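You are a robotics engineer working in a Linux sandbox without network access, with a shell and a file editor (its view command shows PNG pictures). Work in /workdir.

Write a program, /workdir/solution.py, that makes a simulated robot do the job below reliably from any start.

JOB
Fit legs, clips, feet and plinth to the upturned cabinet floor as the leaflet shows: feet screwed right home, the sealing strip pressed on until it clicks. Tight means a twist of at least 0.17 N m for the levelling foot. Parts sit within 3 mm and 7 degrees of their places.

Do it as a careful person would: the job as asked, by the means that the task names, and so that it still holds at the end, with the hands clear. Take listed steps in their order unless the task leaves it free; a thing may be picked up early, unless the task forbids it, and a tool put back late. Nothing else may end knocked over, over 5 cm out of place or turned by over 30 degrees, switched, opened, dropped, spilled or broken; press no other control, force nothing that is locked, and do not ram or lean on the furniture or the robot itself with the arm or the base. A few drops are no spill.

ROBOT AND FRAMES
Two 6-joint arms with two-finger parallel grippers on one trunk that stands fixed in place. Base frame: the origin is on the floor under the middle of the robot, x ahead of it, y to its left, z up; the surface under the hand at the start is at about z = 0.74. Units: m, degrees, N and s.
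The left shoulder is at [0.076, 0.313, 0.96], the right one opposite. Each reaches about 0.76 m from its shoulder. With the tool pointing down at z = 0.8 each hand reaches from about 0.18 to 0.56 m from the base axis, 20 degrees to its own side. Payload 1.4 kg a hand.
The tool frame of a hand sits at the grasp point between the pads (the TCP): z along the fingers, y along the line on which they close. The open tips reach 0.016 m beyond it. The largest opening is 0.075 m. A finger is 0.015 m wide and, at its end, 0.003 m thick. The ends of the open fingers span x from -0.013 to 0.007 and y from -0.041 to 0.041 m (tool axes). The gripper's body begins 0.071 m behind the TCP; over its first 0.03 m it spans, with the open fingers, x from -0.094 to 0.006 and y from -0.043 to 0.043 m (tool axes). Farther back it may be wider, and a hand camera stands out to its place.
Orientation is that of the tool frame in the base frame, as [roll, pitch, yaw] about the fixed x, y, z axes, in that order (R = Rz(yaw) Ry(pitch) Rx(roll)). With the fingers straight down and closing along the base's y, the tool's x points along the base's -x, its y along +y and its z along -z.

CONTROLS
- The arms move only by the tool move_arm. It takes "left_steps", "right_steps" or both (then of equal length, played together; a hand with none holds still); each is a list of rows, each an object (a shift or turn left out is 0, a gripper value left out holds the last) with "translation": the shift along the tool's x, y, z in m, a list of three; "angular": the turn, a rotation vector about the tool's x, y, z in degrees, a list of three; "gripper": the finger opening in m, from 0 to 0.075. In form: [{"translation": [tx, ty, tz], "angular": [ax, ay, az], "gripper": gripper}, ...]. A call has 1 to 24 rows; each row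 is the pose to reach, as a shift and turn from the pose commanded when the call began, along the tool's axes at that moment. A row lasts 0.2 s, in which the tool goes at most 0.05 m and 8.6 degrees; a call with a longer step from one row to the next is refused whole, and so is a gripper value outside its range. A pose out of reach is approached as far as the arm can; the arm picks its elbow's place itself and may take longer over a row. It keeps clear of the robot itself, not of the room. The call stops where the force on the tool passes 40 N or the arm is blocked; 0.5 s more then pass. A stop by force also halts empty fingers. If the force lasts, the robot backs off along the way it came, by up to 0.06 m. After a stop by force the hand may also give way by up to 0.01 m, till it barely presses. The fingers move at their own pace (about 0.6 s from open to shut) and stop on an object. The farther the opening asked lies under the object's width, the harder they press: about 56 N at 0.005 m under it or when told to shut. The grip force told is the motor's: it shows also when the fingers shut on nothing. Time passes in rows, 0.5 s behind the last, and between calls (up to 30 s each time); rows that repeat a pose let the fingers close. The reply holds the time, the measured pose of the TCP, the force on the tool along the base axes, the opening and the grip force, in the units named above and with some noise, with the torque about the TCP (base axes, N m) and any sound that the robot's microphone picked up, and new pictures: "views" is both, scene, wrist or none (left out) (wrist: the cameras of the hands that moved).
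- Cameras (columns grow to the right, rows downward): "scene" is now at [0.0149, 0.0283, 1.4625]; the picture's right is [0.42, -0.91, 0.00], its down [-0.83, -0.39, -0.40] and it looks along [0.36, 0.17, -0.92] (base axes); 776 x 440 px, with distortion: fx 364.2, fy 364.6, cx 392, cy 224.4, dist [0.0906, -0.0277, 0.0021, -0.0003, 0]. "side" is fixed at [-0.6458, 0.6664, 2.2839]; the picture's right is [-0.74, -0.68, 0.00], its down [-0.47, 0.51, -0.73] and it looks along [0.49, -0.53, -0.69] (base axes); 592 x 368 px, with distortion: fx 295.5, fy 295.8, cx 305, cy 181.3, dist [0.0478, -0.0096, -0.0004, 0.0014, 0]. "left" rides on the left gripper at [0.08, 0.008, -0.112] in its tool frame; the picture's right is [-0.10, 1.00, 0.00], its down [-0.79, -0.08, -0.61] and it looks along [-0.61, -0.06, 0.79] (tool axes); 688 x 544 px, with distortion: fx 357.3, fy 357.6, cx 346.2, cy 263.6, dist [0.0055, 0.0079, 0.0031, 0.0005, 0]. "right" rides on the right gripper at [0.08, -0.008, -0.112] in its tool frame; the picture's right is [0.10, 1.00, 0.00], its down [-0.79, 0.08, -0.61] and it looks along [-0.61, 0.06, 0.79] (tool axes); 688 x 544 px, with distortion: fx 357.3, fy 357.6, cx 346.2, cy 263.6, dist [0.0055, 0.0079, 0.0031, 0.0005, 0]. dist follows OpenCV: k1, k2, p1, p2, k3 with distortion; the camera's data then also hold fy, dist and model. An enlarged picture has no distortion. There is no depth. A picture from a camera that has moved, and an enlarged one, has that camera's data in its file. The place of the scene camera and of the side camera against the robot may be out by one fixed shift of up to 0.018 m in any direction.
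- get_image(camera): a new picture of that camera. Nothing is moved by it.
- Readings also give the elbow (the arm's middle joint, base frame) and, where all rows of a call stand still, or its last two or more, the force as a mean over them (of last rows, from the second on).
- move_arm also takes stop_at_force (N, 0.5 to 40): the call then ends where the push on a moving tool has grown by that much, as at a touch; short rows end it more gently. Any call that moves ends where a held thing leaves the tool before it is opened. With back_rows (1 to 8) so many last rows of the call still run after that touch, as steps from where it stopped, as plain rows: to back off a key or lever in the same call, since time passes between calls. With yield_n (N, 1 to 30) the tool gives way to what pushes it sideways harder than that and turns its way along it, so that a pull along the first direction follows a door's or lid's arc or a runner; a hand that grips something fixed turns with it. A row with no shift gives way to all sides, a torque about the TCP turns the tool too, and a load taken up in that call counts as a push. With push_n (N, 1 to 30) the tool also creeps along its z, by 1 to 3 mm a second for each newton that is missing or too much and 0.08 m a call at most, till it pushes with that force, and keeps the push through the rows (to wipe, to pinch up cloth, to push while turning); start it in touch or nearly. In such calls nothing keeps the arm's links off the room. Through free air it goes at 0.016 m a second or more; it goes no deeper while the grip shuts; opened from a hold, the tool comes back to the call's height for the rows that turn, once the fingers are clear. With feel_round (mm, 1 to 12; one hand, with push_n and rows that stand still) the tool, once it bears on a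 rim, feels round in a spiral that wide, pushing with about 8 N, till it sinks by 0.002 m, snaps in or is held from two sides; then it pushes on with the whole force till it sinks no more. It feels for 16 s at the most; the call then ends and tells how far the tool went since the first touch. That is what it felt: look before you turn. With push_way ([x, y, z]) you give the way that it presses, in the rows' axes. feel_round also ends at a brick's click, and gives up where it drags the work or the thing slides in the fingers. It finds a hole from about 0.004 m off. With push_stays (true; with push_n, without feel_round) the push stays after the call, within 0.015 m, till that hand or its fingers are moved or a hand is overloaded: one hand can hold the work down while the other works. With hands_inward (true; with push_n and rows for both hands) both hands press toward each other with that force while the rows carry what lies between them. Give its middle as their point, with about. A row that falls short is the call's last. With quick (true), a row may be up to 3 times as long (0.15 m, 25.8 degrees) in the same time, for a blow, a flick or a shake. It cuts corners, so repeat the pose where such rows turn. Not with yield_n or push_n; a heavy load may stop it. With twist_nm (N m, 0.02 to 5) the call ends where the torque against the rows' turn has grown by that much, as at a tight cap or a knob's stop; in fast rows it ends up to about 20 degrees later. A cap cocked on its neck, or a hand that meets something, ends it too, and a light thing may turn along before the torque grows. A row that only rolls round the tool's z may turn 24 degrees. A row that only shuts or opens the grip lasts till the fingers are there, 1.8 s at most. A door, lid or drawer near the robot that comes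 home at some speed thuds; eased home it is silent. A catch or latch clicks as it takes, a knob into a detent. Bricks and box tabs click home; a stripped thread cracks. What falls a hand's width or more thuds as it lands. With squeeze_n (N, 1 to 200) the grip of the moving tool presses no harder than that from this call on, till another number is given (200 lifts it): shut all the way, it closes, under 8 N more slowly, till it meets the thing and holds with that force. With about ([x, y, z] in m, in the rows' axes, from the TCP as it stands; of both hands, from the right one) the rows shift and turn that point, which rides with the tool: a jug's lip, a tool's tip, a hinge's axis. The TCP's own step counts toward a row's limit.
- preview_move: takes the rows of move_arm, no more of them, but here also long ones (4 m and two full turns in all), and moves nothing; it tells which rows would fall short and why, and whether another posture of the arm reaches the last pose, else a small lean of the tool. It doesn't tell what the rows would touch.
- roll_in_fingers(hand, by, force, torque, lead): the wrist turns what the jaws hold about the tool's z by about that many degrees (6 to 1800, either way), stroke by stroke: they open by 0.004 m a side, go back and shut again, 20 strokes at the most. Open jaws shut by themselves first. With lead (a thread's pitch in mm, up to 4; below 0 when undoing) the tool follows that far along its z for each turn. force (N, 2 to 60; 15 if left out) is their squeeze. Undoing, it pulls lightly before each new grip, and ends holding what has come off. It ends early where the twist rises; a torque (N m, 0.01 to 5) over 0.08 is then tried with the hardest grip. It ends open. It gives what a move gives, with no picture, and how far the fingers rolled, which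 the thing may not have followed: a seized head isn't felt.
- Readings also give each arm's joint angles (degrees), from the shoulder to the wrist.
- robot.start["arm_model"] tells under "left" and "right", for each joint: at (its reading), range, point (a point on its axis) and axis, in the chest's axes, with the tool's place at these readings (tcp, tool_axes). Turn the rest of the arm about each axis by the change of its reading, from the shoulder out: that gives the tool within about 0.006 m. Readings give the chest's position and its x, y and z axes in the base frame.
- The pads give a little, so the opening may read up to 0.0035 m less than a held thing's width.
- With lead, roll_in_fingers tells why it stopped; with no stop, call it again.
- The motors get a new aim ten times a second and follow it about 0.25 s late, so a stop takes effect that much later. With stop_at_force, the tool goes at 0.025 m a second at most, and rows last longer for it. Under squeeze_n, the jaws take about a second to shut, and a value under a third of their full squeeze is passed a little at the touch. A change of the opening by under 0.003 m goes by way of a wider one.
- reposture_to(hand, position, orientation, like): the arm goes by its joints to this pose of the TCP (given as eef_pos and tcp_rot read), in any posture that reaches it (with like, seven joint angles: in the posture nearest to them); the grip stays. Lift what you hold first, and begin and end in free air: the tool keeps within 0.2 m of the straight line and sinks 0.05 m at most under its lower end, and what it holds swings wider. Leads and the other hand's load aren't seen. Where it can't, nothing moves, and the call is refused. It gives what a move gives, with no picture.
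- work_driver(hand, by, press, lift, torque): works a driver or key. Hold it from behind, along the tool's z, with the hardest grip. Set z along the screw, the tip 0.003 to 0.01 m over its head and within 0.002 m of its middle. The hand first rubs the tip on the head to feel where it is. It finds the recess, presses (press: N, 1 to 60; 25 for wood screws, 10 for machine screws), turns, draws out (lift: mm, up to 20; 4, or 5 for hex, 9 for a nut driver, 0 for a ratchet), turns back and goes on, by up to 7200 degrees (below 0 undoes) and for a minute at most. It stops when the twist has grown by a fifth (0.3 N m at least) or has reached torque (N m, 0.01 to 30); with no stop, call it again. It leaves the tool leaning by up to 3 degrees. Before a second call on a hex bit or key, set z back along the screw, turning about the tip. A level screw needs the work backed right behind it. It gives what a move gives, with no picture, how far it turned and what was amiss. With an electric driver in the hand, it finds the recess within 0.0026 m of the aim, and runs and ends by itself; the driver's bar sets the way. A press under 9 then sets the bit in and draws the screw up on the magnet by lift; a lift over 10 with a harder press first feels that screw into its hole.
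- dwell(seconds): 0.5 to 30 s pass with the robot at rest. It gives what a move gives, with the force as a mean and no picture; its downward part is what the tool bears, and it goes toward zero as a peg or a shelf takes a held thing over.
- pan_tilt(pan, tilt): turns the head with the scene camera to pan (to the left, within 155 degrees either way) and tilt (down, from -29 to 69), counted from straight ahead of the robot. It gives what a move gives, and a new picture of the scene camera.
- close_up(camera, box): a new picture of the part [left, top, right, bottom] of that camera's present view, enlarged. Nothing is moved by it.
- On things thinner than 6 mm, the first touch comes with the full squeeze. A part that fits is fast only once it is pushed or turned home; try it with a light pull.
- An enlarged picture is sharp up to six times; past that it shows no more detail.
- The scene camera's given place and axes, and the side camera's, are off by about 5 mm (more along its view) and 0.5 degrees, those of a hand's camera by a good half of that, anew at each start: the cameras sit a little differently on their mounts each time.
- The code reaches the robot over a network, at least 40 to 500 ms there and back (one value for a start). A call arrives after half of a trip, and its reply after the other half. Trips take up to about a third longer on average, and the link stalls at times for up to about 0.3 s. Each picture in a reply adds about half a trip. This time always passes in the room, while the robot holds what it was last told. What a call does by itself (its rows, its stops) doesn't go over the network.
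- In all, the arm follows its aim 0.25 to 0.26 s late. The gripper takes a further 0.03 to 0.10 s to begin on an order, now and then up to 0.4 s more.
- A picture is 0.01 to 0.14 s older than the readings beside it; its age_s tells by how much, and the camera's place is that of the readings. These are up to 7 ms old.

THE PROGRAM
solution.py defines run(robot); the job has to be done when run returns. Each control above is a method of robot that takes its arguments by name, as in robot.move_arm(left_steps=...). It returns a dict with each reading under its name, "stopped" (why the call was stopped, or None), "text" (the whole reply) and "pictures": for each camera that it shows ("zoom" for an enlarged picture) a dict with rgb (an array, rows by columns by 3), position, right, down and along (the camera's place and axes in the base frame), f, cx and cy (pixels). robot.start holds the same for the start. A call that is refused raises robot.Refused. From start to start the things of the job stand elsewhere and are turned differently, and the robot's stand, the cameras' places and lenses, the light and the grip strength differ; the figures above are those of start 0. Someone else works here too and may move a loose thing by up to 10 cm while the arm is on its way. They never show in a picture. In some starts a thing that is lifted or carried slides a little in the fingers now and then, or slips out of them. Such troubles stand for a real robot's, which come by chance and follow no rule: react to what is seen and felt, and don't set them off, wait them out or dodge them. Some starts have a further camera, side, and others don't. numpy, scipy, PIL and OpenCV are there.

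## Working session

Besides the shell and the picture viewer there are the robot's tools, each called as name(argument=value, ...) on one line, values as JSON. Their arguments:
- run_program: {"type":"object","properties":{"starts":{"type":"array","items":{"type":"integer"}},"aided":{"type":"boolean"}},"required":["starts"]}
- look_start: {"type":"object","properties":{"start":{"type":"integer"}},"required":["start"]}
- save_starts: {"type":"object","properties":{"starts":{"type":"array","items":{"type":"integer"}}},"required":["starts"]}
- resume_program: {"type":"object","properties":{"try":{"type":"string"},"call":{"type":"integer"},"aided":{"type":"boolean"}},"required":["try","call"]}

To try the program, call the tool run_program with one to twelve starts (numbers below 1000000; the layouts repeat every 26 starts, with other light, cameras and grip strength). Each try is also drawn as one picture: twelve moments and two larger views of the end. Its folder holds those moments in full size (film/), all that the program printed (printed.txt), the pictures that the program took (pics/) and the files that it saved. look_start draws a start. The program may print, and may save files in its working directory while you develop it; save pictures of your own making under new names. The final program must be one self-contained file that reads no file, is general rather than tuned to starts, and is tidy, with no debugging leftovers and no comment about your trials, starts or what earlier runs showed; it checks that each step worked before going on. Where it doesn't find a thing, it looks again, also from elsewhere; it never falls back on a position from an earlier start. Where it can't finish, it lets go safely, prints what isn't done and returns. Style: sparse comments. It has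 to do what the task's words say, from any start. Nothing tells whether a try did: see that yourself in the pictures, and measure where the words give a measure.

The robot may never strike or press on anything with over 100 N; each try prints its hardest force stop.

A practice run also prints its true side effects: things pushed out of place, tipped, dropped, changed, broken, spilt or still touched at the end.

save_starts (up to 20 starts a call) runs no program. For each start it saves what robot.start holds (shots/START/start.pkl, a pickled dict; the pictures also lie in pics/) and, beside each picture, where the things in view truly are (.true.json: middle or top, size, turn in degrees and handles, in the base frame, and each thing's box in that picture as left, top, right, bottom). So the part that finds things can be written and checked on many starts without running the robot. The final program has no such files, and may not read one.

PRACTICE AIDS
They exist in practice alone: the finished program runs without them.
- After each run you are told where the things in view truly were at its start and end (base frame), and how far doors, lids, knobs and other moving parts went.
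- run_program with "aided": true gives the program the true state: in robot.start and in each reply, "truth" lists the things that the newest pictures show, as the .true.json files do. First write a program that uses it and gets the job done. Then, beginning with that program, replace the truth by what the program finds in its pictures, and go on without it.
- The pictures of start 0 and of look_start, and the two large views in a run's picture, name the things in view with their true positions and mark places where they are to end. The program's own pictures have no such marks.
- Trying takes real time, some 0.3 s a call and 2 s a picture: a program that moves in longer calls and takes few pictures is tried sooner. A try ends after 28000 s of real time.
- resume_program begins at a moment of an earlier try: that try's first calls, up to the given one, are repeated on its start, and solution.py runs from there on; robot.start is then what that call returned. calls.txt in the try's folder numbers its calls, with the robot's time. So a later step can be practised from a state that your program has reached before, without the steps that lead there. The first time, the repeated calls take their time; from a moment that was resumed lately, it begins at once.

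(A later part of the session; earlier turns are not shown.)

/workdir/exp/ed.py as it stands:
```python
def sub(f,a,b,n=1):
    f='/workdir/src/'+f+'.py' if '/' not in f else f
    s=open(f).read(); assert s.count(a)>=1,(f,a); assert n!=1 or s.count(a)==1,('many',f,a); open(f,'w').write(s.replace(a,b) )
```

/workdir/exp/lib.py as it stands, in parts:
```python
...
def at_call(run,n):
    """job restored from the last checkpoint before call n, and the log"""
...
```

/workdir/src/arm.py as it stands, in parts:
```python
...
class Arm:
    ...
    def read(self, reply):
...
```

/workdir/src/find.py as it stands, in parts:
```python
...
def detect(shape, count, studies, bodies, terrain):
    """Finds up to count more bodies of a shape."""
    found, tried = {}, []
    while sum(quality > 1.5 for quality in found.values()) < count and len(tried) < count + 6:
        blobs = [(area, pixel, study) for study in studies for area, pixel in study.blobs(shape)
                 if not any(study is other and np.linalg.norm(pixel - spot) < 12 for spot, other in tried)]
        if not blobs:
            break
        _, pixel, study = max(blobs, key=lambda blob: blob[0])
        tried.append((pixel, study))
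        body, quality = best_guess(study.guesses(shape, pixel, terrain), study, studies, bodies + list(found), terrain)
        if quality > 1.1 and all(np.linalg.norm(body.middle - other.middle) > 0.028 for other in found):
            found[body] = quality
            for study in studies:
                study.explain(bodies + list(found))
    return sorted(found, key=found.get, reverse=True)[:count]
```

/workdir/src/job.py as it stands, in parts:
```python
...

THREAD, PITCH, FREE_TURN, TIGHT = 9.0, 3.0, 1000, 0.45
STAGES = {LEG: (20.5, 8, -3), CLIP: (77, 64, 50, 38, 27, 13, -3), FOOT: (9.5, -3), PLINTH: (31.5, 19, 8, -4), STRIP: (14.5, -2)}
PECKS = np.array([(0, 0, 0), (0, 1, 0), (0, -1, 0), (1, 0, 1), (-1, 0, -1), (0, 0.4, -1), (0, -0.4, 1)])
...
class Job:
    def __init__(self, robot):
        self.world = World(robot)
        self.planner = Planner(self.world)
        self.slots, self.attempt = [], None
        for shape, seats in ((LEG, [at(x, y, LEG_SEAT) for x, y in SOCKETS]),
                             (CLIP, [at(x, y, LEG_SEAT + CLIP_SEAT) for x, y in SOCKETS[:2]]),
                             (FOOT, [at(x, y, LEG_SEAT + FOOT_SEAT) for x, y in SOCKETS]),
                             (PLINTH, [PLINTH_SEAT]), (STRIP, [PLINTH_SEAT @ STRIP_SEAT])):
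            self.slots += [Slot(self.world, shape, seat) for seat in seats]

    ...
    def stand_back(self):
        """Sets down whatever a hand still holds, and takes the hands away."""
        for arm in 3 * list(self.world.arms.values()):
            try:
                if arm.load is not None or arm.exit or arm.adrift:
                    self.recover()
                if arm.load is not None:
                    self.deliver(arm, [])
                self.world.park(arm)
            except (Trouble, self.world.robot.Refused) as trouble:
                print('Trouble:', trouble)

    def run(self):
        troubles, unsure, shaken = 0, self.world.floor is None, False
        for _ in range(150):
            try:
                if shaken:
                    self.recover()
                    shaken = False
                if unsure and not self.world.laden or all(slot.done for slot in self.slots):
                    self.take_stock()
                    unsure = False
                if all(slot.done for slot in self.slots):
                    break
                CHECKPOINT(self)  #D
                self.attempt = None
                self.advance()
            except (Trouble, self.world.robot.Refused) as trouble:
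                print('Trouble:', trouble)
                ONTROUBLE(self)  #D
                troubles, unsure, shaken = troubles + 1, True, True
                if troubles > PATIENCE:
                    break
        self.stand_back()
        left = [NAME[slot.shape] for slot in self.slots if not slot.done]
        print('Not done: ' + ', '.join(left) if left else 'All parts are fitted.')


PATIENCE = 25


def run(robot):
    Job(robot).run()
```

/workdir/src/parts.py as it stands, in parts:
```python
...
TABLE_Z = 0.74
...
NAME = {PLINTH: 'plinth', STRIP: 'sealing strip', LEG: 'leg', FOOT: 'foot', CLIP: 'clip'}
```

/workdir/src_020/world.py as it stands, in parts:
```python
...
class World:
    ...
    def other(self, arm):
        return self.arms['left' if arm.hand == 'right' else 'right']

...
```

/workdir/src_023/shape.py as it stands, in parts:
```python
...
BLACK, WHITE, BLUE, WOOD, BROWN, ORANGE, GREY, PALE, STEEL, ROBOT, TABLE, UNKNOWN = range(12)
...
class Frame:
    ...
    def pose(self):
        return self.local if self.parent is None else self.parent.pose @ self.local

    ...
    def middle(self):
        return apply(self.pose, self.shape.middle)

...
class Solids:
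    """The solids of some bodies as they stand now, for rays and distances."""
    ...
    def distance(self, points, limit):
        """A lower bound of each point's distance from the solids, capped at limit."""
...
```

View /workdir/out/a.png

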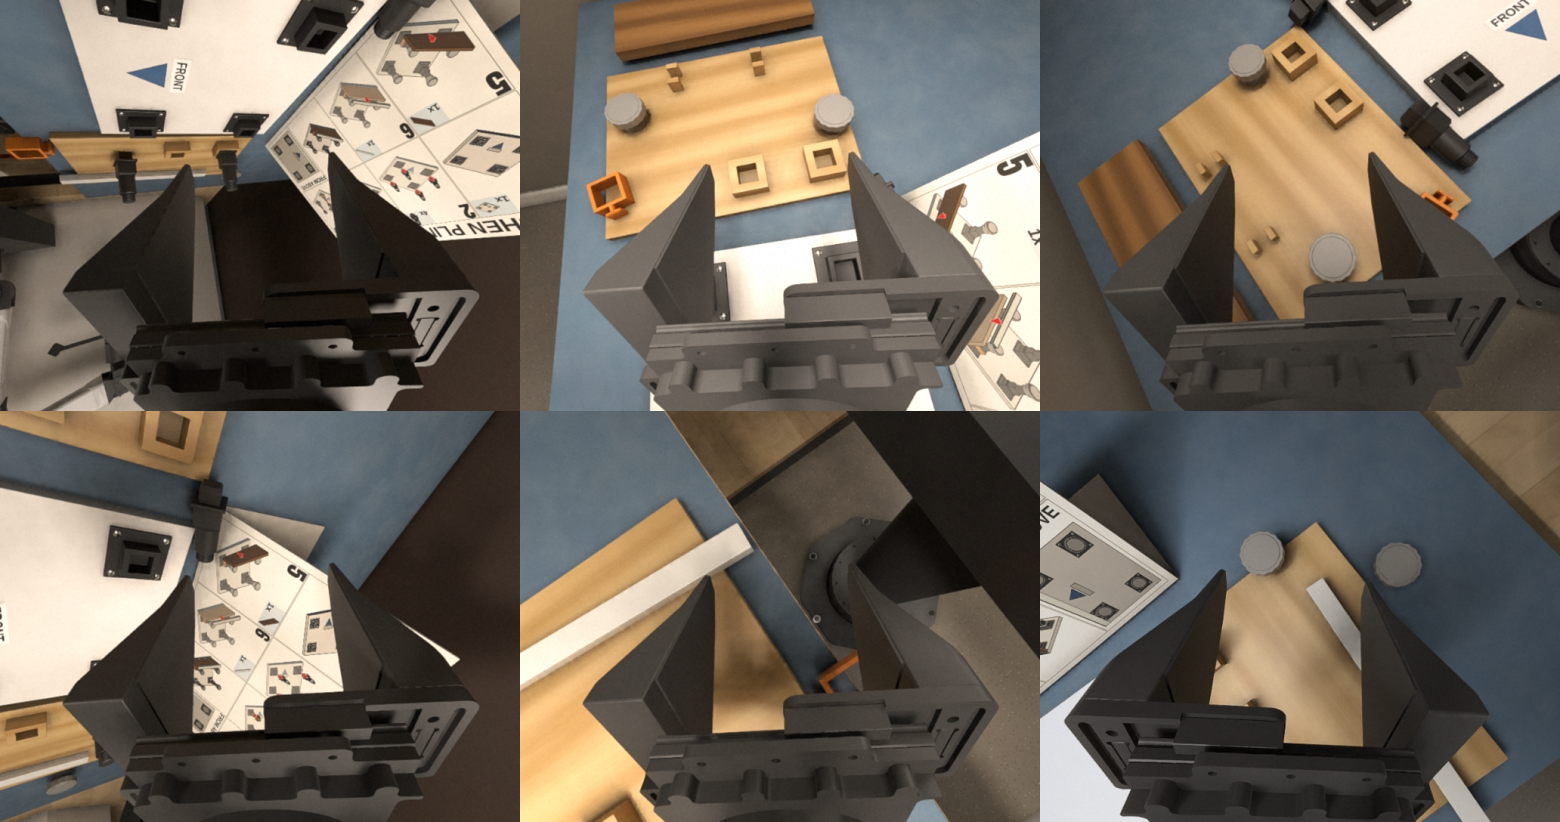

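```bash
cd /workdir; cat > /tmp/e4.py <<'EOF'
exec(open('/workdir/exp/ed.py').read())
sub('find', """        if quality > 1.1 and all(np.linalg.norm(body.middle - other.middle) > 0.028 for other in found):""",
"""        on_table = table.distance(np.array([[*body.middle[:2], TABLE_Z]]), 1.0)[0] < 0.025
        if quality > 1.1 and on_table and all(np.linalg.norm(body.middle - other.middle) > 0.028 for other in found):""")
sub('find', """    found, tried = {}, []
""", """    found, tried, table = {}, [], Solids([body for body in bodies if body.shape.materials[0] == TABLE])
""")
sub('job', """        self.slots, self.attempt = [], None
""", """        self.slots, self.attempt = [], None
        self.faults = Trouble, robot.Refused, ArithmeticError, LookupError, ValueError, cv2.error
""")
sub('job', "except (Trouble, self.world.robot.Refused) as trouble:", "except self.faults as trouble:", 0)
sub('job', """    def run(self):
        troubles, unsure, shaken = 0, self.world.floor is None, False""", """    def work(self):
        troubles, unsure, shaken = 0, self.world.floor is None, False""")
sub('job', """                    break
        self.stand_back()
        left = [NAME[slot.shape] for slot in self.slots if not slot.done]
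        print('Not done: ' + ', '.join(left) if left else 'All parts are fitted.')
""", """                    break

    def run(self):
        try:
            self.work()
        finally:
            self.stand_back()
            left = [NAME[slot.shape] for slot in self.slots if not slot.done]
            print('Not done: ' + ', '.join(left) if left else 'All parts are fitted.')
""")
EOF
python3 /tmp/e4.py; grep -n "def distance" -A14 src/shape.py; grep -n "LEAFLET\b\|LEAFLET_STAND\|SLAB" src/parts.py; ./build.sh exp/dev.py exp/harness.py; python3 - <<'EOF'
exec(open('/workdir/exp/lib.py').read())
job,L,r=at_call('024_start25',28); W=job.world
T=Solids([b for b in W.bodies if b.shape.materials[0]==TABLE]); print([ (NAME[p.shape],round(float(T.distance(np.array([[*p.middle[:2],TABLE_Z]]),1.0)[0]),3)) for p in W.parts], len([b for b in W.bodies if b.shape.materials[0]==TABLE]))
for run in glob.glob('/workdir/runs/02[04]_start*'):
    job,L,r=at_call(run.split('/')[-1],60); print(run[-7:],job.world.extent.ravel(), job.world.fixtures and job.world.fixtures[0].pose[:3,3])
EOF
```

```text
160:    def distance(self, points, limit):
161-        """A lower bound of each point's distance from the solids, capped at limit."""
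162-        out = np.full(len(points), limit)
163-        low, high = points.min(0, initial=9), points.max(0, initial=-9)
164-        near = np.linalg.norm(np.clip(self.centres, low, high) - self.centres, axis=1) < self.radii + limit
165-        for planes, centre, radius in zip(self.planes[near], self.centres[near], self.radii[near]):
166-            some = np.flatnonzero(((points - centre) ** 2).sum(1) < (radius + limit) ** 2)
167-            if len(some):
168-                planes = planes[planes[:, :3].any(1)]
169-                out[some] = np.minimum(out[some], (planes[:, :3] @ points[some].T + planes[:, 3:]).max(0))
170-        return out
171-
116:LEAFLET, LEAFLET_STAND = leaflet_shape(WHITE), leaflet_shape(UNKNOWN)
118:SLAB = block_shape(ROBOT, ((-150, 144), (-420, 420), (810, 842)), *(((0, 120), (y, y + 120), (842, 1010)) for y in (-360, 240)))
119:SLAB_SHADE = block_shape(ROBOT, ((-150, 176), (-445, 445), (810, 860)))
2741 solution.py
[('plinth', 0.0), ('sealing strip', 0.0), ('leg', 0.0), ('leg', 0.0), ('leg', 0.0), ('foot', 0.0), ('foot', 0.0), ('foot', 0.0), ('foot', 0.0), ('clip', 0.0), ('clip', 0.0), ('leg', 0.066)] 1
_start5 [ 0.22 -0.41  1.03  0.83] [0.62 0.21 0.74]
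start24 [ 0.11 -0.35  0.94  0.9 ] [0.52 0.33 0.74]
start14 [ 0.26 -0.51  1.08  0.73] [0.69 0.11 0.75]
start11 [ 0.32 -0.42  1.14  0.82] [0.73 0.16 0.74]
start23 [ 0.11 -0.46  0.93  0.78] [0.53 0.15 0.75]
start22 [ 0.26 -0.46  1.08  0.78] [0.68 0.19 0.74]
start15 [ 0.2  -0.52  1.02  0.72] [0.62 0.1  0.75]
start17 [ 0.16 -0.36  0.98  0.88] [0.57 0.27 0.74]
_start5 [ 0.22 -0.41  1.03  0.83] [0.62 0.21 0.74]
start18 [ 0.25 -0.41  1.07  0.83] [0.67 0.2  0.74]
start15 [ 0.2  -0.52  1.02  0.73] [0.62 0.1  0.75]
start21 [ 0.25 -0.46  1.07  0.78] [0.68 0.16 0.75]
start25 [ 0.27 -0.36  1.09  0.88] [0.69 0.22 0.74]
_start7 [ 0.11 -0.47  0.93  0.78] [0.54 0.15 0.75]
_start7 [ 0.11 -0.47  0.93  0.78] [0.54 0.15 0.75]
_start6 [ 0.21 -0.4   1.03  0.84] [0.63 0.15 0.75]
start18 [ 0.25 -0.41  1.07  0.83] [0.67 0.2  0.74]
_start2 [ 0.17 -0.35  0.99  0.89] [0.6  0.27 0.74]
start24 [ 0.11 -0.35  0.94  0.9 ] [0.52 0.33 0.74]
_start0 [ 0.12 -0.35  0.94  0.88] [0.54 0.28 0.74]
start25 [ 0.26 -0.37  1.09  0.88] [0.69 0.22 0.74]
_start2 [ 0.17 -0.35  0.99  0.89] [0.6  0.27 0.74]
start16 [ 0.17 -0.42  0.99  0.83] [0.6  0.21 0.74]
_start0 [ 0.12 -0.35  0.94  0.89] [0.54 0.28 0.74]
```

```bash
cd /workdir; cat > /tmp/e5.py <<'EOF'
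exec(open('/workdir/exp/ed.py').read())
sub('job', """        self.faults = Trouble, robot.Refused, ArithmeticError, LookupError, ValueError, cv2.error
""", "")
sub('job', "except self.faults as trouble:", "except (*FAULTS, self.world.robot.Refused) as trouble:", 0)
sub('job', """THREAD, PITCH, FREE_TURN, TIGHT = 9.0, 3.0, 1000, 0.45
""", """FAULTS, PATIENCE = (Trouble, ArithmeticError, LookupError, ValueError, cv2.error), 25
THREAD, PITCH, FREE_TURN, TIGHT = 9.0, 3.0, 1000, 0.45
""")
sub('job', """PATIENCE = 25


""", "")
EOF
python3 /tmp/e5.py; ./build.sh exp/dev.py exp/harness.py; tail -c 600 src/job.py; python3 exp/dry.py 024_start14 q | tail -2; ls only.txt resume.txt; cp -r src src_025
```

```text
2738 solution.py
f.advance()
            except (*FAULTS, self.world.robot.Refused) as trouble:
                print('Trouble:', trouble)
                ONTROUBLE(self)  #D
                troubles, unsure, shaken = troubles + 1, True, True
                if troubles > PATIENCE:
                    break

    def run(self):
        try:
            self.work()
        finally:
            self.stand_back()
            left = [NAME[slot.shape] for slot in self.slots if not slot.done]
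            print('Not done: ' + ', '.join(left) if left else 'All parts are fitted.')


def run(robot):
    Job(robot).run()
All parts are fitted.
024_start14 calls 633 sim 1052 cpu 13
ls: cannot access 'only.txt': No such file or directory
ls: cannot access 'resume.txt': No such file or directory
```

run_program(starts=[0,3,4,7,8,9,14,15,18,22,24,25], aided=true)

```text
start 0: the program ran to its end; ended at 1622 s after 724 calls; force stops 0; side effects: none; picture: runs/025_start0/film.png
truly, at the start (base frame, m): cabinet floor middle [0.352, 0.265, 0.759], turned -88.0 degrees; cabinet leg middle [0.529, 0.561, 0.787], turned 120.0 degrees; plinth clip middle [0.212, 0.585, 0.762], turned -68.0 degrees; cabinet leg middle [0.469, 0.013, 0.799], turned -153.0 degrees; plinth clip middle [0.197, 0.08, 0.758], turned 91.0 degrees; cabinet leg middle [0.407, 0.442, 0.76], turned 108.0 degrees; cabinet leg middle [0.285, 0.043, 0.8], turned 146.0 degrees; plinth middle [0.32, 0.663, 0.802], turned -179.0 degrees; levelling foot middle [0.324, 0.725, 0.755], turned 2.0 degrees; levelling foot middle [0.355, -0.203, 0.755], turned 159.0 degrees; levelling foot middle [0.361, 0.6, 0.767], turned -4.0 degrees; levelling foot middle [0.203, 0.0, 0.767], turned 112.0 degrees; sealing strip middle [0.308, -0.14, 0.759], turned 1.0 degrees; parts board middle [0.307, -0.055, 0.755], turned -89.0 degrees; parts board middle [0.321, 0.581, 0.756], turned -89.0 degrees
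truly, at the end (base frame, m): cabinet floor middle [0.351, 0.265, 0.759], turned -88.0 degrees; cabinet leg middle [0.435, 0.163, 0.808], turned 91.0 degrees; plinth clip middle [0.263, 0.368, 0.792], turned -89.0 degrees; cabinet leg middle [0.268, 0.368, 0.808], turned -179.0 degrees; plinth clip middle [0.269, 0.158, 0.792], turned -88.0 degrees; cabinet leg middle [0.275, 0.158, 0.808], turned 2.0 degrees; cabinet leg middle [0.428, 0.373, 0.808], turned -90.0 degrees; plinth middle [0.235, 0.261, 0.808], turned -89.0 degrees; levelling foot middle [0.428, 0.373, 0.856], turned -89.0 degrees; levelling foot middle [0.435, 0.163, 0.856], turned -154.0 degrees; levelling foot middle [0.268, 0.368, 0.856], turned 159.0 degrees; levelling foot middle [0.275, 0.158, 0.856], turned 177.0 degrees; sealing strip middle [0.229, 0.261, 0.856], turned 91.0 degrees; parts board middle [0.321, 0.581, 0.756], turned -89.0 degrees
[161 394] TROUBLE the fingers did not shut on the clip as they should 
[181 486] TROUBLE the fingers did not shut on the clip as they should 
[201 579] TROUBLE the fingers did not shut on the clip as they should 
[666 1542] TROUBLE the sealing strip is not seen in the hand 
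All parts are fitted.
[724 1622] END cpu 373 mem 364

start 3: the program ran to its end; ended at 1796 s after 725 calls; force stops 1, the hardest at 69 N; side effects: pl strip is still touched; picture: runs/025_start3/film.png
truly, at the start (base frame, m): cabinet floor middle [0.411, 0.178, 0.759], turned -93.0 degrees; cabinet leg middle [0.559, 0.343, 0.763], turned -149.0 degrees; plinth clip middle [0.245, 0.419, 0.762], turned -94.0 degrees; cabinet leg middle [0.559, 0.022, 0.756], turned -20.0 degrees; plinth clip middle [0.335, -0.045, 0.762], turned 90.0 degrees; cabinet leg middle [0.439, 0.39, 0.799], turned 86.0 degrees; cabinet leg middle [0.358, -0.155, 0.799], turned 143.0 degrees; plinth middle [0.358, 0.664, 0.797], turned -154.0 degrees; levelling foot middle [0.525, 0.499, 0.767], turned 168.0 degrees; levelling foot middle [0.471, -0.147, 0.767], turned -96.0 degrees; levelling foot middle [0.383, 0.532, 0.767], turned 64.0 degrees; levelling foot middle [0.576, -0.179, 0.755], turned -83.0 degrees; sealing strip middle [0.381, -0.276, 0.759], turned 157.0 degrees; parts board middle [0.385, -0.156, 0.755], turned -87.0 degrees; parts board middle [0.367, 0.487, 0.756], turned -88.0 degrees
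truly, at the end (base frame, m): cabinet floor middle [0.384, 0.151, 0.759], turned -82.0 degrees; cabinet leg middle [0.477, 0.058, 0.808], turned -173.0 degrees; plinth clip middle [0.279, 0.245, 0.818], turned -96.0 degrees; cabinet leg middle [0.449, 0.266, 0.808], turned 7.0 degrees; plinth clip middle [0.314, 0.035, 0.792], turned -82.0 degrees; cabinet leg middle [0.287, 0.246, 0.81], turned 97.0 degrees; cabinet leg middle [0.319, 0.036, 0.808], turned -172.0 degrees; plinth middle [0.315, 0.172, 0.893], turned -94.0 degrees; levelling foot middle [0.449, 0.266, 0.856], turned 148.0 degrees; levelling foot middle [0.319, 0.036, 0.856], turned -47.0 degrees; levelling foot middle [0.282, 0.247, 0.858], turned 18.0 degrees; levelling foot middle [0.477, 0.058, 0.856], turned -36.0 degrees; sealing strip middle [0.307, 0.189, 0.938], turned 85.0 degrees; parts board middle [0.384, -0.16, 0.755], turned -88.0 degrees; parts board middle [0.367, 0.487, 0.756], turned -88.0 degrees; leaflet middle [0.703, 0.135, 0.873], turned -94.0 degrees
[631 1581] TROUBLE the sealing strip slipped out of the hand 
[632 1582] TROUBLE the left arm stopped: stopped in row 1 (right hand): the held thing lef
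[685 1700] TROUBLE the sealing strip is not in its place 
[706 1758] TROUBLE the cabinet floor is not where it was 
[710 1772] TROUBLE the left arm stopped: stopped in row 21 (left hand): the force on the t
[715 1780] TROUBLE no place for the sealing strip 
Not done: sealing strip
[725 1796] END cpu 207 mem 386

start 4: the program ran to its end; ended at 1380 s after 659 calls; force stops 1, the hardest at 45 N; side effects: pl plinth is still touched; picture: runs/025_start4/film.png
truly, at the start (base frame, m): cabinet floor middle [0.418, 0.154, 0.759], turned -90.0 degrees; cabinet leg middle [0.394, 0.311, 0.771], turned 144.0 degrees; plinth clip middle [0.207, 0.447, 0.759], turned -57.0 degrees; cabinet leg middle [0.486, -0.107, 0.801], turned -96.0 degrees; plinth clip middle [0.258, -0.065, 0.762], turned -19.0 degrees; cabinet leg middle [0.49, 0.451, 0.768], turned -159.0 degrees; cabinet leg middle [0.343, -0.115, 0.799], turned -90.0 degrees; plinth middle [0.346, 0.643, 0.8], turned -89.0 degrees; levelling foot middle [0.579, 0.434, 0.755], turned -145.0 degrees; levelling foot middle [0.461, -0.181, 0.767], turned 95.0 degrees; levelling foot middle [0.33, 0.389, 0.767], turned -115.0 degrees; levelling foot middle [0.327, -0.184, 0.767], turned -48.0 degrees; sealing strip middle [0.318, -0.267, 0.759], turned -12.0 degrees; parts board middle [0.363, -0.18, 0.755], turned -96.0 degrees; parts board middle [0.381, 0.48, 0.756], turned -91.0 degrees
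truly, at the end (base frame, m): cabinet floor middle [0.418, 0.154, 0.759], turned -90.0 degrees; cabinet leg middle [0.498, 0.259, 0.808], turned -92.0 degrees; plinth clip middle [0.333, 0.258, 0.792], turned -91.0 degrees; cabinet leg middle [0.339, 0.049, 0.808], turned -91.0 degrees; plinth clip middle [0.333, 0.049, 0.792], turned -92.0 degrees; cabinet leg middle [0.499, 0.049, 0.808], turned -90.0 degrees; cabinet leg middle [0.338, 0.259, 0.808], turned -90.0 degrees; plinth middle [0.383, 0.502, 0.802], turned 159.0 degrees; levelling foot middle [0.498, 0.259, 0.856], turned -171.0 degrees; levelling foot middle [0.339, 0.049, 0.856], turned 106.0 degrees; levelling foot middle [0.338, 0.259, 0.856], turned -145.0 degrees; levelling foot middle [0.499, 0.049, 0.856], turned -23.0 degrees; sealing strip middle [0.318, -0.267, 0.759], turned -12.0 degrees; parts board middle [0.381, 0.481, 0.756], turned -91.0 degrees; leaflet middle [0.679, 0.16, 0.873], turned -90.0 degrees
[120 307] TROUBLE the leg slipped out of the hand 
[121 308] TROUBLE the left arm stopped: stopped in row 1 (right hand): the held thing left
[157 376] TROUBLE the leg is not in its place 
[201 466] TROUBLE the left arm stopped: out of reach 
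[650 1372] TROUBLE the left arm stopped: stopped in row 21 (left hand): the force on the t
[651 1373] TROUBLE the left arm stopped: out of reach 
Not done: plinth, sealing strip
[659 1380] END cpu 150 mem 371

start 7: the program ran to its end; ended at 1835 s after 702 calls; force stops 0; side effects: none; picture: runs/025_start7/film.png
truly, at the start (base frame, m): cabinet floor middle [0.346, 0.151, 0.759], turned -88.0 degrees; cabinet leg middle [0.433, 0.431, 0.768], turned 12.0 degrees; plinth clip middle [0.211, 0.364, 0.762], turned 131.0 degrees; cabinet leg middle [0.447, -0.127, 0.799], turned 162.0 degrees; plinth clip middle [0.28, -0.195, 0.762], turned -40.0 degrees; cabinet leg middle [0.283, 0.347, 0.799], turned 97.0 degrees; cabinet leg middle [0.308, -0.064, 0.799], turned 1.0 degrees; plinth middle [0.325, 0.552, 0.802], turned 180.0 degrees; levelling foot middle [0.563, 0.422, 0.755], turned 133.0 degrees; levelling foot middle [0.521, -0.121, 0.755], turned -76.0 degrees; levelling foot middle [0.316, 0.457, 0.767], turned -94.0 degrees; levelling foot middle [0.389, -0.311, 0.761], turned 75.0 degrees; sealing strip middle [0.343, -0.255, 0.759], turned 2.0 degrees; parts board middle [0.325, 0.47, 0.756], turned -90.0 degrees; parts board middle [0.34, -0.17, 0.755], turned -88.0 degrees
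truly, at the end (base frame, m): cabinet floor middle [0.346, 0.151, 0.759], turned -88.0 degrees; cabinet leg middle [0.43, 0.049, 0.808], turned 91.0 degrees; plinth clip middle [0.257, 0.253, 0.792], turned -88.0 degrees; cabinet leg middle [0.27, 0.043, 0.808], turned -178.0 degrees; plinth clip middle [0.265, 0.043, 0.792], turned -88.0 degrees; cabinet leg middle [0.422, 0.259, 0.808], turned -179.0 degrees; cabinet leg middle [0.262, 0.253, 0.808], turned 92.0 degrees; plinth middle [0.231, 0.148, 0.808], turned -88.0 degrees; levelling foot middle [0.262, 0.253, 0.856], turned -42.0 degrees; levelling foot middle [0.43, 0.049, 0.856], turned -80.0 degrees; levelling foot middle [0.422, 0.259, 0.856], turned -120.0 degrees; levelling foot middle [0.27, 0.043, 0.856], turned -162.0 degrees; sealing strip middle [0.225, 0.147, 0.856], turned 92.0 degrees; parts board middle [0.325, 0.47, 0.756], turned -90.0 degrees
All parts are fitted.
[702 1831] END cpu 169 mem 404

start 8: the program ran to its end; ended at 1640 s after 779 calls; force stops 0; side effects: none; picture: runs/025_start8/film.png
truly, at the start (base frame, m): cabinet floor middle [0.458, 0.149, 0.759], turned -93.0 degrees; cabinet leg middle [0.598, 0.486, 0.799], turned -158.0 degrees; plinth clip middle [0.342, 0.384, 0.762], turned 141.0 degrees; cabinet leg middle [0.676, -0.11, 0.787], turned -30.0 degrees; plinth clip middle [0.389, -0.153, 0.762], turned 152.0 degrees; cabinet leg middle [0.574, 0.437, 0.768], turned -171.0 degrees; cabinet leg middle [0.512, -0.074, 0.801], turned -93.0 degrees; plinth middle [0.482, 0.558, 0.802], turned -177.0 degrees; levelling foot middle [0.424, 0.49, 0.767], turned 33.0 degrees; levelling foot middle [0.643, -0.249, 0.767], turned 88.0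 degrees; levelling foot middle [0.444, 0.379, 0.767], turned -8.0 degrees; levelling foot middle [0.509, -0.156, 0.767], turned -93.0 degrees; sealing strip middle [0.41, -0.274, 0.759], turned 23.0 degrees; parts board middle [0.488, -0.158, 0.755], turned -93.0 degrees; parts board middle [0.487, 0.476, 0.756], turned -87.0 degrees
truly, at the end (base frame, m): cabinet floor middle [0.459, 0.149, 0.759], turned -93.0 degrees; cabinet leg middle [0.384, 0.259, 0.808], turned 177.0 degrees; plinth clip middle [0.378, 0.259, 0.792], turned -93.0 degrees; cabinet leg middle [0.533, 0.04, 0.808], turned -3.0 degrees; plinth clip middle [0.367, 0.049, 0.792], turned -95.0 degrees; cabinet leg middle [0.544, 0.249, 0.808], turned 175.0 degrees; cabinet leg middle [0.373, 0.049, 0.808], turned -94.0 degrees; plinth middle [0.342, 0.155, 0.808], turned -93.0 degrees; levelling foot middle [0.544, 0.249, 0.856], turned -169.0 degrees; levelling foot middle [0.533, 0.04, 0.856], turned 97.0 degrees; levelling foot middle [0.384, 0.259, 0.856], turned -30.0 degrees; levelling foot middle [0.373, 0.049, 0.856], turned -68.0 degrees; sealing strip middle [0.336, 0.156, 0.856], turned 87.0 degrees
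All parts are fitted.
[779 1637] END cpu 112 mem 318

start 9: the program ran to its end; ended at 1544 s after 683 calls; force stops 0; side effects: none; picture: runs/025_start9/film.png
truly, at the start (base frame, m): cabinet floor middle [0.405, 0.213, 0.759], turned 88.0 degrees; cabinet leg middle [0.477, 0.525, 0.799], turned -34.0 degrees; plinth clip middle [0.312, 0.433, 0.762], turned -85.0 degrees; cabinet leg middle [0.487, -0.06, 0.768], turned 56.0 degrees; plinth clip middle [0.362, -0.045, 0.762], turned -93.0 degrees; cabinet leg middle [0.392, 0.408, 0.799], turned -46.0 degrees; cabinet leg middle [0.408, 0.054, 0.77], turned -168.0 degrees; plinth middle [0.425, 0.602, 0.802], turned 180.0 degrees; levelling foot middle [0.391, 0.514, 0.767], turned -59.0 degrees; levelling foot middle [0.634, -0.12, 0.755], turned 0.0 degrees; levelling foot middle [0.385, 0.684, 0.755], turned -166.0 degrees; levelling foot middle [0.425, -0.247, 0.755], turned 68.0 degrees; sealing strip middle [0.443, -0.189, 0.759], turned 2.0 degrees; parts board middle [0.44, -0.104, 0.755], turned -88.0 degrees; parts board middle [0.425, 0.52, 0.756], turned -90.0 degrees
truly, at the end (base frame, m): cabinet floor middle [0.405, 0.213, 0.759], turned 88.0 degrees; cabinet leg middle [0.33, 0.321, 0.808], turned -94.0 degrees; plinth clip middle [0.494, 0.314, 0.792], turned 88.0 degrees; cabinet leg middle [0.321, 0.111, 0.808], turned -94.0 degrees; plinth clip middle [0.486, 0.104, 0.792], turned 87.0 degrees; cabinet leg middle [0.489, 0.315, 0.808], turned -92.0 degrees; cabinet leg middle [0.481, 0.105, 0.808], turned 176.0 degrees; plinth middle [0.52, 0.207, 0.808], turned 88.0 degrees; levelling foot middle [0.33, 0.321, 0.856], turned -67.0 degrees; levelling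 foot middle [0.481, 0.105, 0.856], turned 48.0 degrees; levelling foot middle [0.489, 0.315, 0.856], turned 148.0 degrees; levelling foot middle [0.321, 0.111, 0.856], turned 40.0 degrees; sealing strip middle [0.526, 0.207, 0.856], turned -92.0 degrees; parts board middle [0.425, 0.52, 0.756], turned -90.0 degrees
All parts are fitted.
[683 1542] END cpu 141 mem 312

start 14: the program ran to its end; ended at 1743 s after 791 calls; force stops 0; side effects: none; picture: runs/025_start14/film.png
truly, at the start (base frame, m): cabinet floor middle [0.501, 0.117, 0.759], turned -92.0 degrees; cabinet leg middle [0.579, 0.406, 0.799], turned 62.0 degrees; plinth clip middle [0.313, 0.292, 0.76], turned -156.0 degrees; cabinet leg middle [0.635, -0.079, 0.799], turned 59.0 degrees; plinth clip middle [0.326, -0.201, 0.762], turned -25.0 degrees; cabinet leg middle [0.411, 0.39, 0.799], turned -160.0 degrees; cabinet leg middle [0.454, -0.155, 0.799], turned -40.0 degrees; plinth middle [0.467, 0.508, 0.802], turned -179.0 degrees; levelling foot middle [0.683, -0.155, 0.755], turned 159.0 degrees; levelling foot middle [0.489, 0.423, 0.767], turned -89.0 degrees; levelling foot middle [0.482, -0.365, 0.755], turned 39.0 degrees; sealing strip middle [0.475, -0.285, 0.759], turned 0.0 degrees; parts board middle [0.468, 0.426, 0.756], turned -89.0 degrees; parts board middle [0.475, -0.2, 0.755], turned -90.0 degrees
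truly, at the end (base frame, m): cabinet floor middle [0.502, 0.117, 0.759], turned -92.0 degrees; cabinet leg middle [0.585, 0.22, 0.808], turned -94.0 degrees; plinth clip middle [0.419, 0.224, 0.792], turned -90.0 degrees; cabinet leg middle [0.579, 0.01, 0.808], turned 86.0 degrees; plinth clip middle [0.413, 0.014, 0.792], turned -90.0 degrees; cabinet leg middle [0.425, 0.224, 0.808], turned 179.0 degrees; cabinet leg middle [0.419, 0.014, 0.808], turned -1.0 degrees; plinth middle [0.385, 0.118, 0.808], turned -92.0 degrees; levelling foot middle [0.585, 0.22, 0.856], turned -152.0 degrees; levelling foot middle [0.579, 0.01, 0.856], turned 172.0 degrees; levelling foot middle [0.425, 0.224, 0.856], turned -110.0 degrees; levelling foot middle [0.419, 0.014, 0.856], turned 145.0 degrees; sealing strip middle [0.379, 0.118, 0.856], turned 88.0 degrees
[381 894] TROUBLE the left arm stopped: out of reach 
All parts are fitted.
[791 1740] END cpu 109 mem 333

start 15: the program ran to its end; ended at 988 s after 532 calls; force stops 0; side effects: pl foot1 is still touched; picture: runs/025_start15/film.png
truly, at the start (base frame, m): cabinet floor middle [0.439, 0.095, 0.759], turned -174.0 degrees; cabinet leg middle [0.585, 0.31, 0.799], turned -136.0 degrees; plinth clip middle [0.313, 0.388, 0.762], turned -46.0 degrees; cabinet leg middle [0.668, -0.128, 0.756], turned 89.0 degrees; plinth clip middle [0.369, -0.205, 0.762], turned -87.0 degrees; cabinet leg middle [0.461, 0.249, 0.767], turned 76.0 degrees; cabinet leg middle [0.395, -0.14, 0.799], turned -108.0 degrees; plinth middle [0.412, 0.615, 0.754], turned 5.0 degrees; levelling foot middle [0.607, 0.47, 0.762], turned 100.0 degrees; levelling foot middle [0.619, -0.192, 0.762], turned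 136.0 degrees; levelling foot middle [0.485, 0.316, 0.767], turned 0.0 degrees; levelling foot middle [0.509, -0.202, 0.767], turned -35.0 degrees; sealing strip middle [0.414, -0.389, 0.747], turned -5.0 degrees; parts board middle [0.422, -0.211, 0.755], turned -91.0 degrees; parts board middle [0.425, 0.42, 0.756], turned -90.0 degrees
truly, at the end (base frame, m): cabinet floor middle [0.439, 0.095, 0.759], turned -175.0 degrees; cabinet leg middle [0.536, 0.185, 0.808], turned -174.0 degrees; plinth clip middle [0.326, 0.17, 0.792], turned -174.0 degrees; cabinet leg middle [0.552, 0.026, 0.808], turned 95.0 degrees; plinth clip middle [0.535, 0.191, 0.792], turned -173.0 degrees; cabinet leg middle [0.327, 0.165, 0.808], turned 96.0 degrees; cabinet leg middle [0.343, 0.005, 0.808], turned -84.0 degrees; plinth middle [0.412, 0.615, 0.754], turned 5.0 degrees; levelling foot middle [0.551, 0.026, 0.893], turned 63.0 degrees; levelling foot middle [0.619, -0.192, 0.762], turned 136.0 degrees; levelling foot middle [0.327, 0.165, 0.856], turned -8.0 degrees; levelling foot middle [0.343, 0.005, 0.856], turned -9.0 degrees; sealing strip middle [0.414, -0.389, 0.747], turned -5.0 degrees; leaflet middle [0.729, 0.11, 0.873], turned -90.0 degrees; parts board middle [0.422, -0.211, 0.755], turned -91.0 degrees; parts board middle [0.425, 0.42, 0.756], turned -90.0 degrees
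[467 903] TROUBLE the foot does not go in 
[511 959] TROUBLE the foot does not go in 
[516 965] TROUBLE no place for the foot 
[518 968] TROUBLE no place for the foot 
[520 971] TROUBLE no place for the foot 
[522 974] TROUBLE no place for the foot 
Not done: foot, foot, plinth, sealing strip
[532 988] END cpu 100 mem 331

start 18: the program ran to its end; ended at 1575 s after 788 calls; force stops 0; side effects: pl strip is still touched; picture: runs/025_start18/film.png
truly, at the start (base frame, m): cabinet floor middle [0.502, 0.232, 0.759], turned -92.0 degrees; cabinet leg middle [0.595, 0.49, 0.801], turned -84.0 degrees; plinth clip middle [0.307, 0.436, 0.758], turned 102.0 degrees; cabinet leg middle [0.517, -0.06, 0.768], turned -96.0 degrees; plinth clip middle [0.395, -0.035, 0.762], turned -58.0 degrees; cabinet leg middle [0.439, 0.469, 0.799], turned -100.0 degrees; cabinet leg middle [0.458, -0.126, 0.768], turned 62.0 degrees; plinth middle [0.383, 0.697, 0.801], turned -85.0 degrees; levelling foot middle [0.619, 0.564, 0.767], turned 145.0 degrees; levelling foot middle [0.498, -0.163, 0.767], turned -120.0 degrees; levelling foot middle [0.493, 0.563, 0.767], turned -84.0 degrees; levelling foot middle [0.667, -0.058, 0.755], turned 76.0 degrees; sealing strip middle [0.532, -0.272, 0.747], turned -172.0 degrees; parts board middle [0.473, 0.564, 0.756], turned -84.0 degrees; parts board middle [0.472, -0.107, 0.755], turned -87.0 degrees
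truly, at the end (base frame, m): cabinet floor middle [0.502, 0.232, 0.759], turned -92.0 degrees; cabinet leg middle [0.586, 0.334, 0.808], turned -94.0 degrees; cabinet leg middle [0.578, 0.124, 0.808], turned -94.0 degrees; plinth clip middle [0.412, 0.131, 0.792], turned -92.0 degrees; cabinet leg middle [0.426, 0.34, 0.808], turned -92.0 degrees; cabinet leg middle [0.418, 0.13, 0.808], turned 178.0 degrees; plinth middle [0.384, 0.239, 0.808], turned -92.0 degrees; levelling foot middle [0.586, 0.334, 0.856], turned 167.0 degrees; levelling foot middle [0.418, 0.13, 0.856], turned -86.0 degrees; levelling foot middle [0.426, 0.34, 0.856], turned -137.0 degrees; levelling foot middle [0.578, 0.124, 0.856], turned -57.0 degrees; sealing strip middle [0.38, 0.236, 0.884], turned -92.0 degrees; parts board middle [0.473, 0.564, 0.756], turned -84.0 degrees; leaflet middle [0.775, 0.203, 0.873], turned -87.0 degrees; parts board middle [0.472, -0.107, 0.755], turned -87.0 degrees
[752 1513] TROUBLE the sealing strip is not seen in the hand 
[770 1550] TROUBLE no place for the sealing strip 
[772 1554] TROUBLE no place for the sealing strip 
[774 1557] TROUBLE no place for the sealing strip 
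[776 1559] TROUBLE no place for the sealing strip 
[778 1562] TROUBLE no place for the sealing strip 
Not done: sealing strip
[788 1575] END cpu 137 mem 333

start 22: the program ran to its end; ended at 1566 s after 818 calls; force stops 0; side effects: none; picture: runs/025_start22/film.png
truly, at the start (base frame, m): cabinet floor middle [0.475, 0.194, 0.759], turned 171.0 degrees; cabinet leg middle [0.617, 0.43, 0.799], turned 142.0 degrees; plinth clip middle [0.314, 0.403, 0.762], turned -1.0 degrees; cabinet leg middle [0.59, -0.065, 0.801], turned -90.0 degrees; plinth clip middle [0.38, -0.106, 0.762], turned 0.0 degrees; cabinet leg middle [0.455, 0.533, 0.799], turned -127.0 degrees; cabinet leg middle [0.495, -0.065, 0.801], turned -90.0 degrees; plinth middle [0.455, 0.588, 0.802], turned 179.0 degrees; levelling foot middle [0.522, 0.423, 0.767], turned 143.0 degrees; levelling foot middle [0.294, -0.015, 0.761], turned 49.0 degrees; levelling foot middle [0.495, 0.655, 0.755], turned -134.0 degrees; levelling foot middle [0.676, -0.104, 0.755], turned 119.0 degrees; sealing strip middle [0.4, -0.25, 0.759], turned -149.0 degrees; parts board middle [0.475, -0.15, 0.755], turned -90.0 degrees; parts board middle [0.454, 0.506, 0.756], turned -91.0 degrees
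truly, at the end (base frame, m): cabinet floor middle [0.475, 0.194, 0.759], turned 171.0 degrees; cabinet leg middle [0.591, 0.257, 0.808], turned 79.0 degrees; plinth clip middle [0.385, 0.295, 0.792], turned 171.0 degrees; cabinet leg middle [0.567, 0.099, 0.808], turned -100.0 degrees; plinth clip middle [0.592, 0.262, 0.792], turned 169.0 degrees; cabinet leg middle [0.384, 0.289, 0.808], turned -99.0 degrees; cabinet leg middle [0.359, 0.131, 0.808], turned 81.0 degrees; plinth middle [0.495, 0.308, 0.808], turned 171.0 degrees; levelling foot middle [0.384, 0.289, 0.856], turned 141.0 degrees; levelling foot middle [0.591, 0.257, 0.856], turned 155.0 degrees; levelling foot middle [0.567, 0.099, 0.856], turned -131.0 degrees; levelling foot middle [0.359, 0.131, 0.856], turned 142.0 degrees; sealing strip middle [0.452, 0.487, 0.759], turned -151.0 degrees; parts board middle [0.454, 0.506, 0.756], turned -91.0 degrees
[514 996] TROUBLE the fingers did not shut on the foot as they should 
[710 1390] TROUBLE the sealing strip is not seen in the hand 
[717 1398] TROUBLE the sealing strip is not seen in the hand 
[734 1424] TROUBLE no way to take up the sealing strip 
[744 1445] TROUBLE no way to take up the sealing strip 
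[782 1504] TROUBLE the sealing strip is not in its place 
Not done: sealing strip
[818 1566] END cpu 193 mem 343

start 24: the program ran to its end; ended at 1415 s after 684 calls; force stops 0; side effects: pl strip is still touched; picture: runs/025_start24/film.png
truly, at the start (base frame, m): cabinet floor middle [0.345, 0.26, 0.759], turned -90.0 degrees; cabinet leg middle [0.398, 0.417, 0.772], turned 87.0 degrees; plinth clip middle [0.202, 0.581, 0.762], turned -17.0 degrees; cabinet leg middle [0.392, 0.067, 0.799], turned -60.0 degrees; plinth clip middle [0.185, 0.016, 0.762], turned 15.0 degrees; cabinet leg middle [0.25, 0.47, 0.768], turned -64.0 degrees; cabinet leg middle [0.285, 0.003, 0.799], turned 145.0 degrees; plinth middle [0.325, 0.652, 0.802], turned 180.0 degrees; levelling foot middle [0.52, 0.59, 0.755], turned 129.0 degrees; levelling foot middle [0.477, 0.016, 0.767], turned -165.0 degrees; levelling foot middle [0.325, 0.744, 0.755], turned -150.0 degrees; levelling foot middle [0.295, -0.213, 0.755], turned -70.0 degrees; sealing strip middle [0.261, -0.124, 0.759], turned -176.0 degrees; parts board middle [0.315, -0.054, 0.755], turned -90.0 degrees; parts board middle [0.325, 0.57, 0.756], turned -90.0 degrees
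truly, at the end (base frame, m): cabinet floor middle [0.345, 0.26, 0.759], turned -90.0 degrees; cabinet leg middle [0.264, 0.155, 0.808], turned 90.0 degrees; cabinet leg middle [0.425, 0.365, 0.808], turned -1.0 degrees; plinth clip middle [0.26, 0.365, 0.792], turned -88.0 degrees; cabinet leg middle [0.265, 0.365, 0.808], turned -179.0 degrees; plinth middle [0.228, 0.258, 0.808], turned -91.0 degrees; levelling foot middle [0.264, 0.155, 0.856], turned 32.0 degrees; levelling foot middle [0.425, 0.365, 0.856], turned -140.0 degrees; levelling foot middle [0.265, 0.365, 0.856], turned 88.0 degrees; levelling foot middle [0.425, 0.155, 0.856], turned -37.0 degrees; sealing strip middle [0.263, -0.127, 0.796], turned -175.0 degrees; parts board middle [0.315, -0.054, 0.755], turned -90.0 degrees; parts board middle [0.413, -0.06, 0.407], turned -90.0 degrees
[207 441] TROUBLE the left arm stopped: out of reach 
[666 1366] TROUBLE no clear way for the left arm 
[668 1372] TROUBLE no clear way for the left arm 
[670 1379] TROUBLE no clear way for the left arm 
[672 1383] TROUBLE no clear way for the left arm 
[674 1389] TROUBLE no clear way for the left arm 
Not done: sealing strip
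[684 1415] END cpu 173 mem 355

start 25: the program ran to its end; ended at 568 s after 243 calls; force stops 0; side effects: none; picture: runs/025_start25/film.png
truly, at the start (base frame, m): cabinet floor middle [0.509, 0.255, 0.759], turned -92.0 degrees; cabinet leg middle [0.66, 0.41, 0.765], turned -163.0 degrees; plinth clip middle [0.337, 0.495, 0.762], turned 16.0 degrees; cabinet leg middle [0.578, 0.038, 0.801], turned -91.0 degrees; plinth clip middle [0.267, 0.044, 0.75], turned 90.0 degrees; cabinet leg middle [0.4, 0.426, 0.759], turned -77.0 degrees; cabinet leg middle [0.391, 0.013, 0.799], turned -104.0 degrees; plinth middle [0.492, 0.774, 0.754], turned 1.0 degrees; levelling foot middle [0.626, 0.546, 0.767], turned -85.0 degrees; levelling foot middle [0.625, -0.097, 0.767], turned -42.0 degrees; levelling foot middle [0.362, 0.608, 0.767], turned -3.0 degrees; levelling foot middle [0.523, -0.207, 0.755], turned -32.0 degrees; sealing strip middle [0.415, -0.112, 0.759], turned 176.0 degrees; parts board middle [0.462, -0.046, 0.755], turned -91.0 degrees; parts board middle [0.485, 0.574, 0.756], turned -89.0 degrees
truly, at the end (base frame, m): cabinet floor middle [0.51, 0.255, 0.759], turned -92.0 degrees; cabinet leg middle [0.66, 0.41, 0.765], turned -163.0 degrees; plinth clip middle [0.337, 0.495, 0.762], turned 16.0 degrees; cabinet leg middle [0.426, 0.152, 0.808], turned -92.0 degrees; plinth clip middle [0.267, 0.044, 0.75], turned 90.0 degrees; cabinet leg middle [0.593, 0.356, 0.808], turned -2.0 degrees; cabinet leg middle [0.433, 0.362, 0.808], turned -2.0 degrees; plinth middle [0.492, 0.774, 0.754], turned 1.0 degrees; levelling foot middle [0.626, 0.546, 0.767], turned -85.0 degrees; levelling foot middle [0.625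, -0.097, 0.767], turned -42.0 degrees; levelling foot middle [0.362, 0.608, 0.767], turned -3.0 degrees; levelling foot middle [0.523, -0.207, 0.755], turned -32.0 degrees; sealing strip middle [0.415, -0.112, 0.759], turned 176.0 degrees
[76 188] TROUBLE the fingers did not shut on the leg as they should 
[122 303] TROUBLE the fingers did not shut on the leg as they should 
[141 342] TROUBLE the fingers did not shut on the leg as they should 
[161 385] TROUBLE the fingers did not shut on the leg as they should 
[179 426] TROUBLE the right arm stopped: out of reach 
[200 474] TROUBLE the fingers did not shut on the leg as they should 
Not done: leg, clip, clip, foot, foot, foot, foot, plinth, sealing strip
[243 568] END cpu 152 mem 311
```

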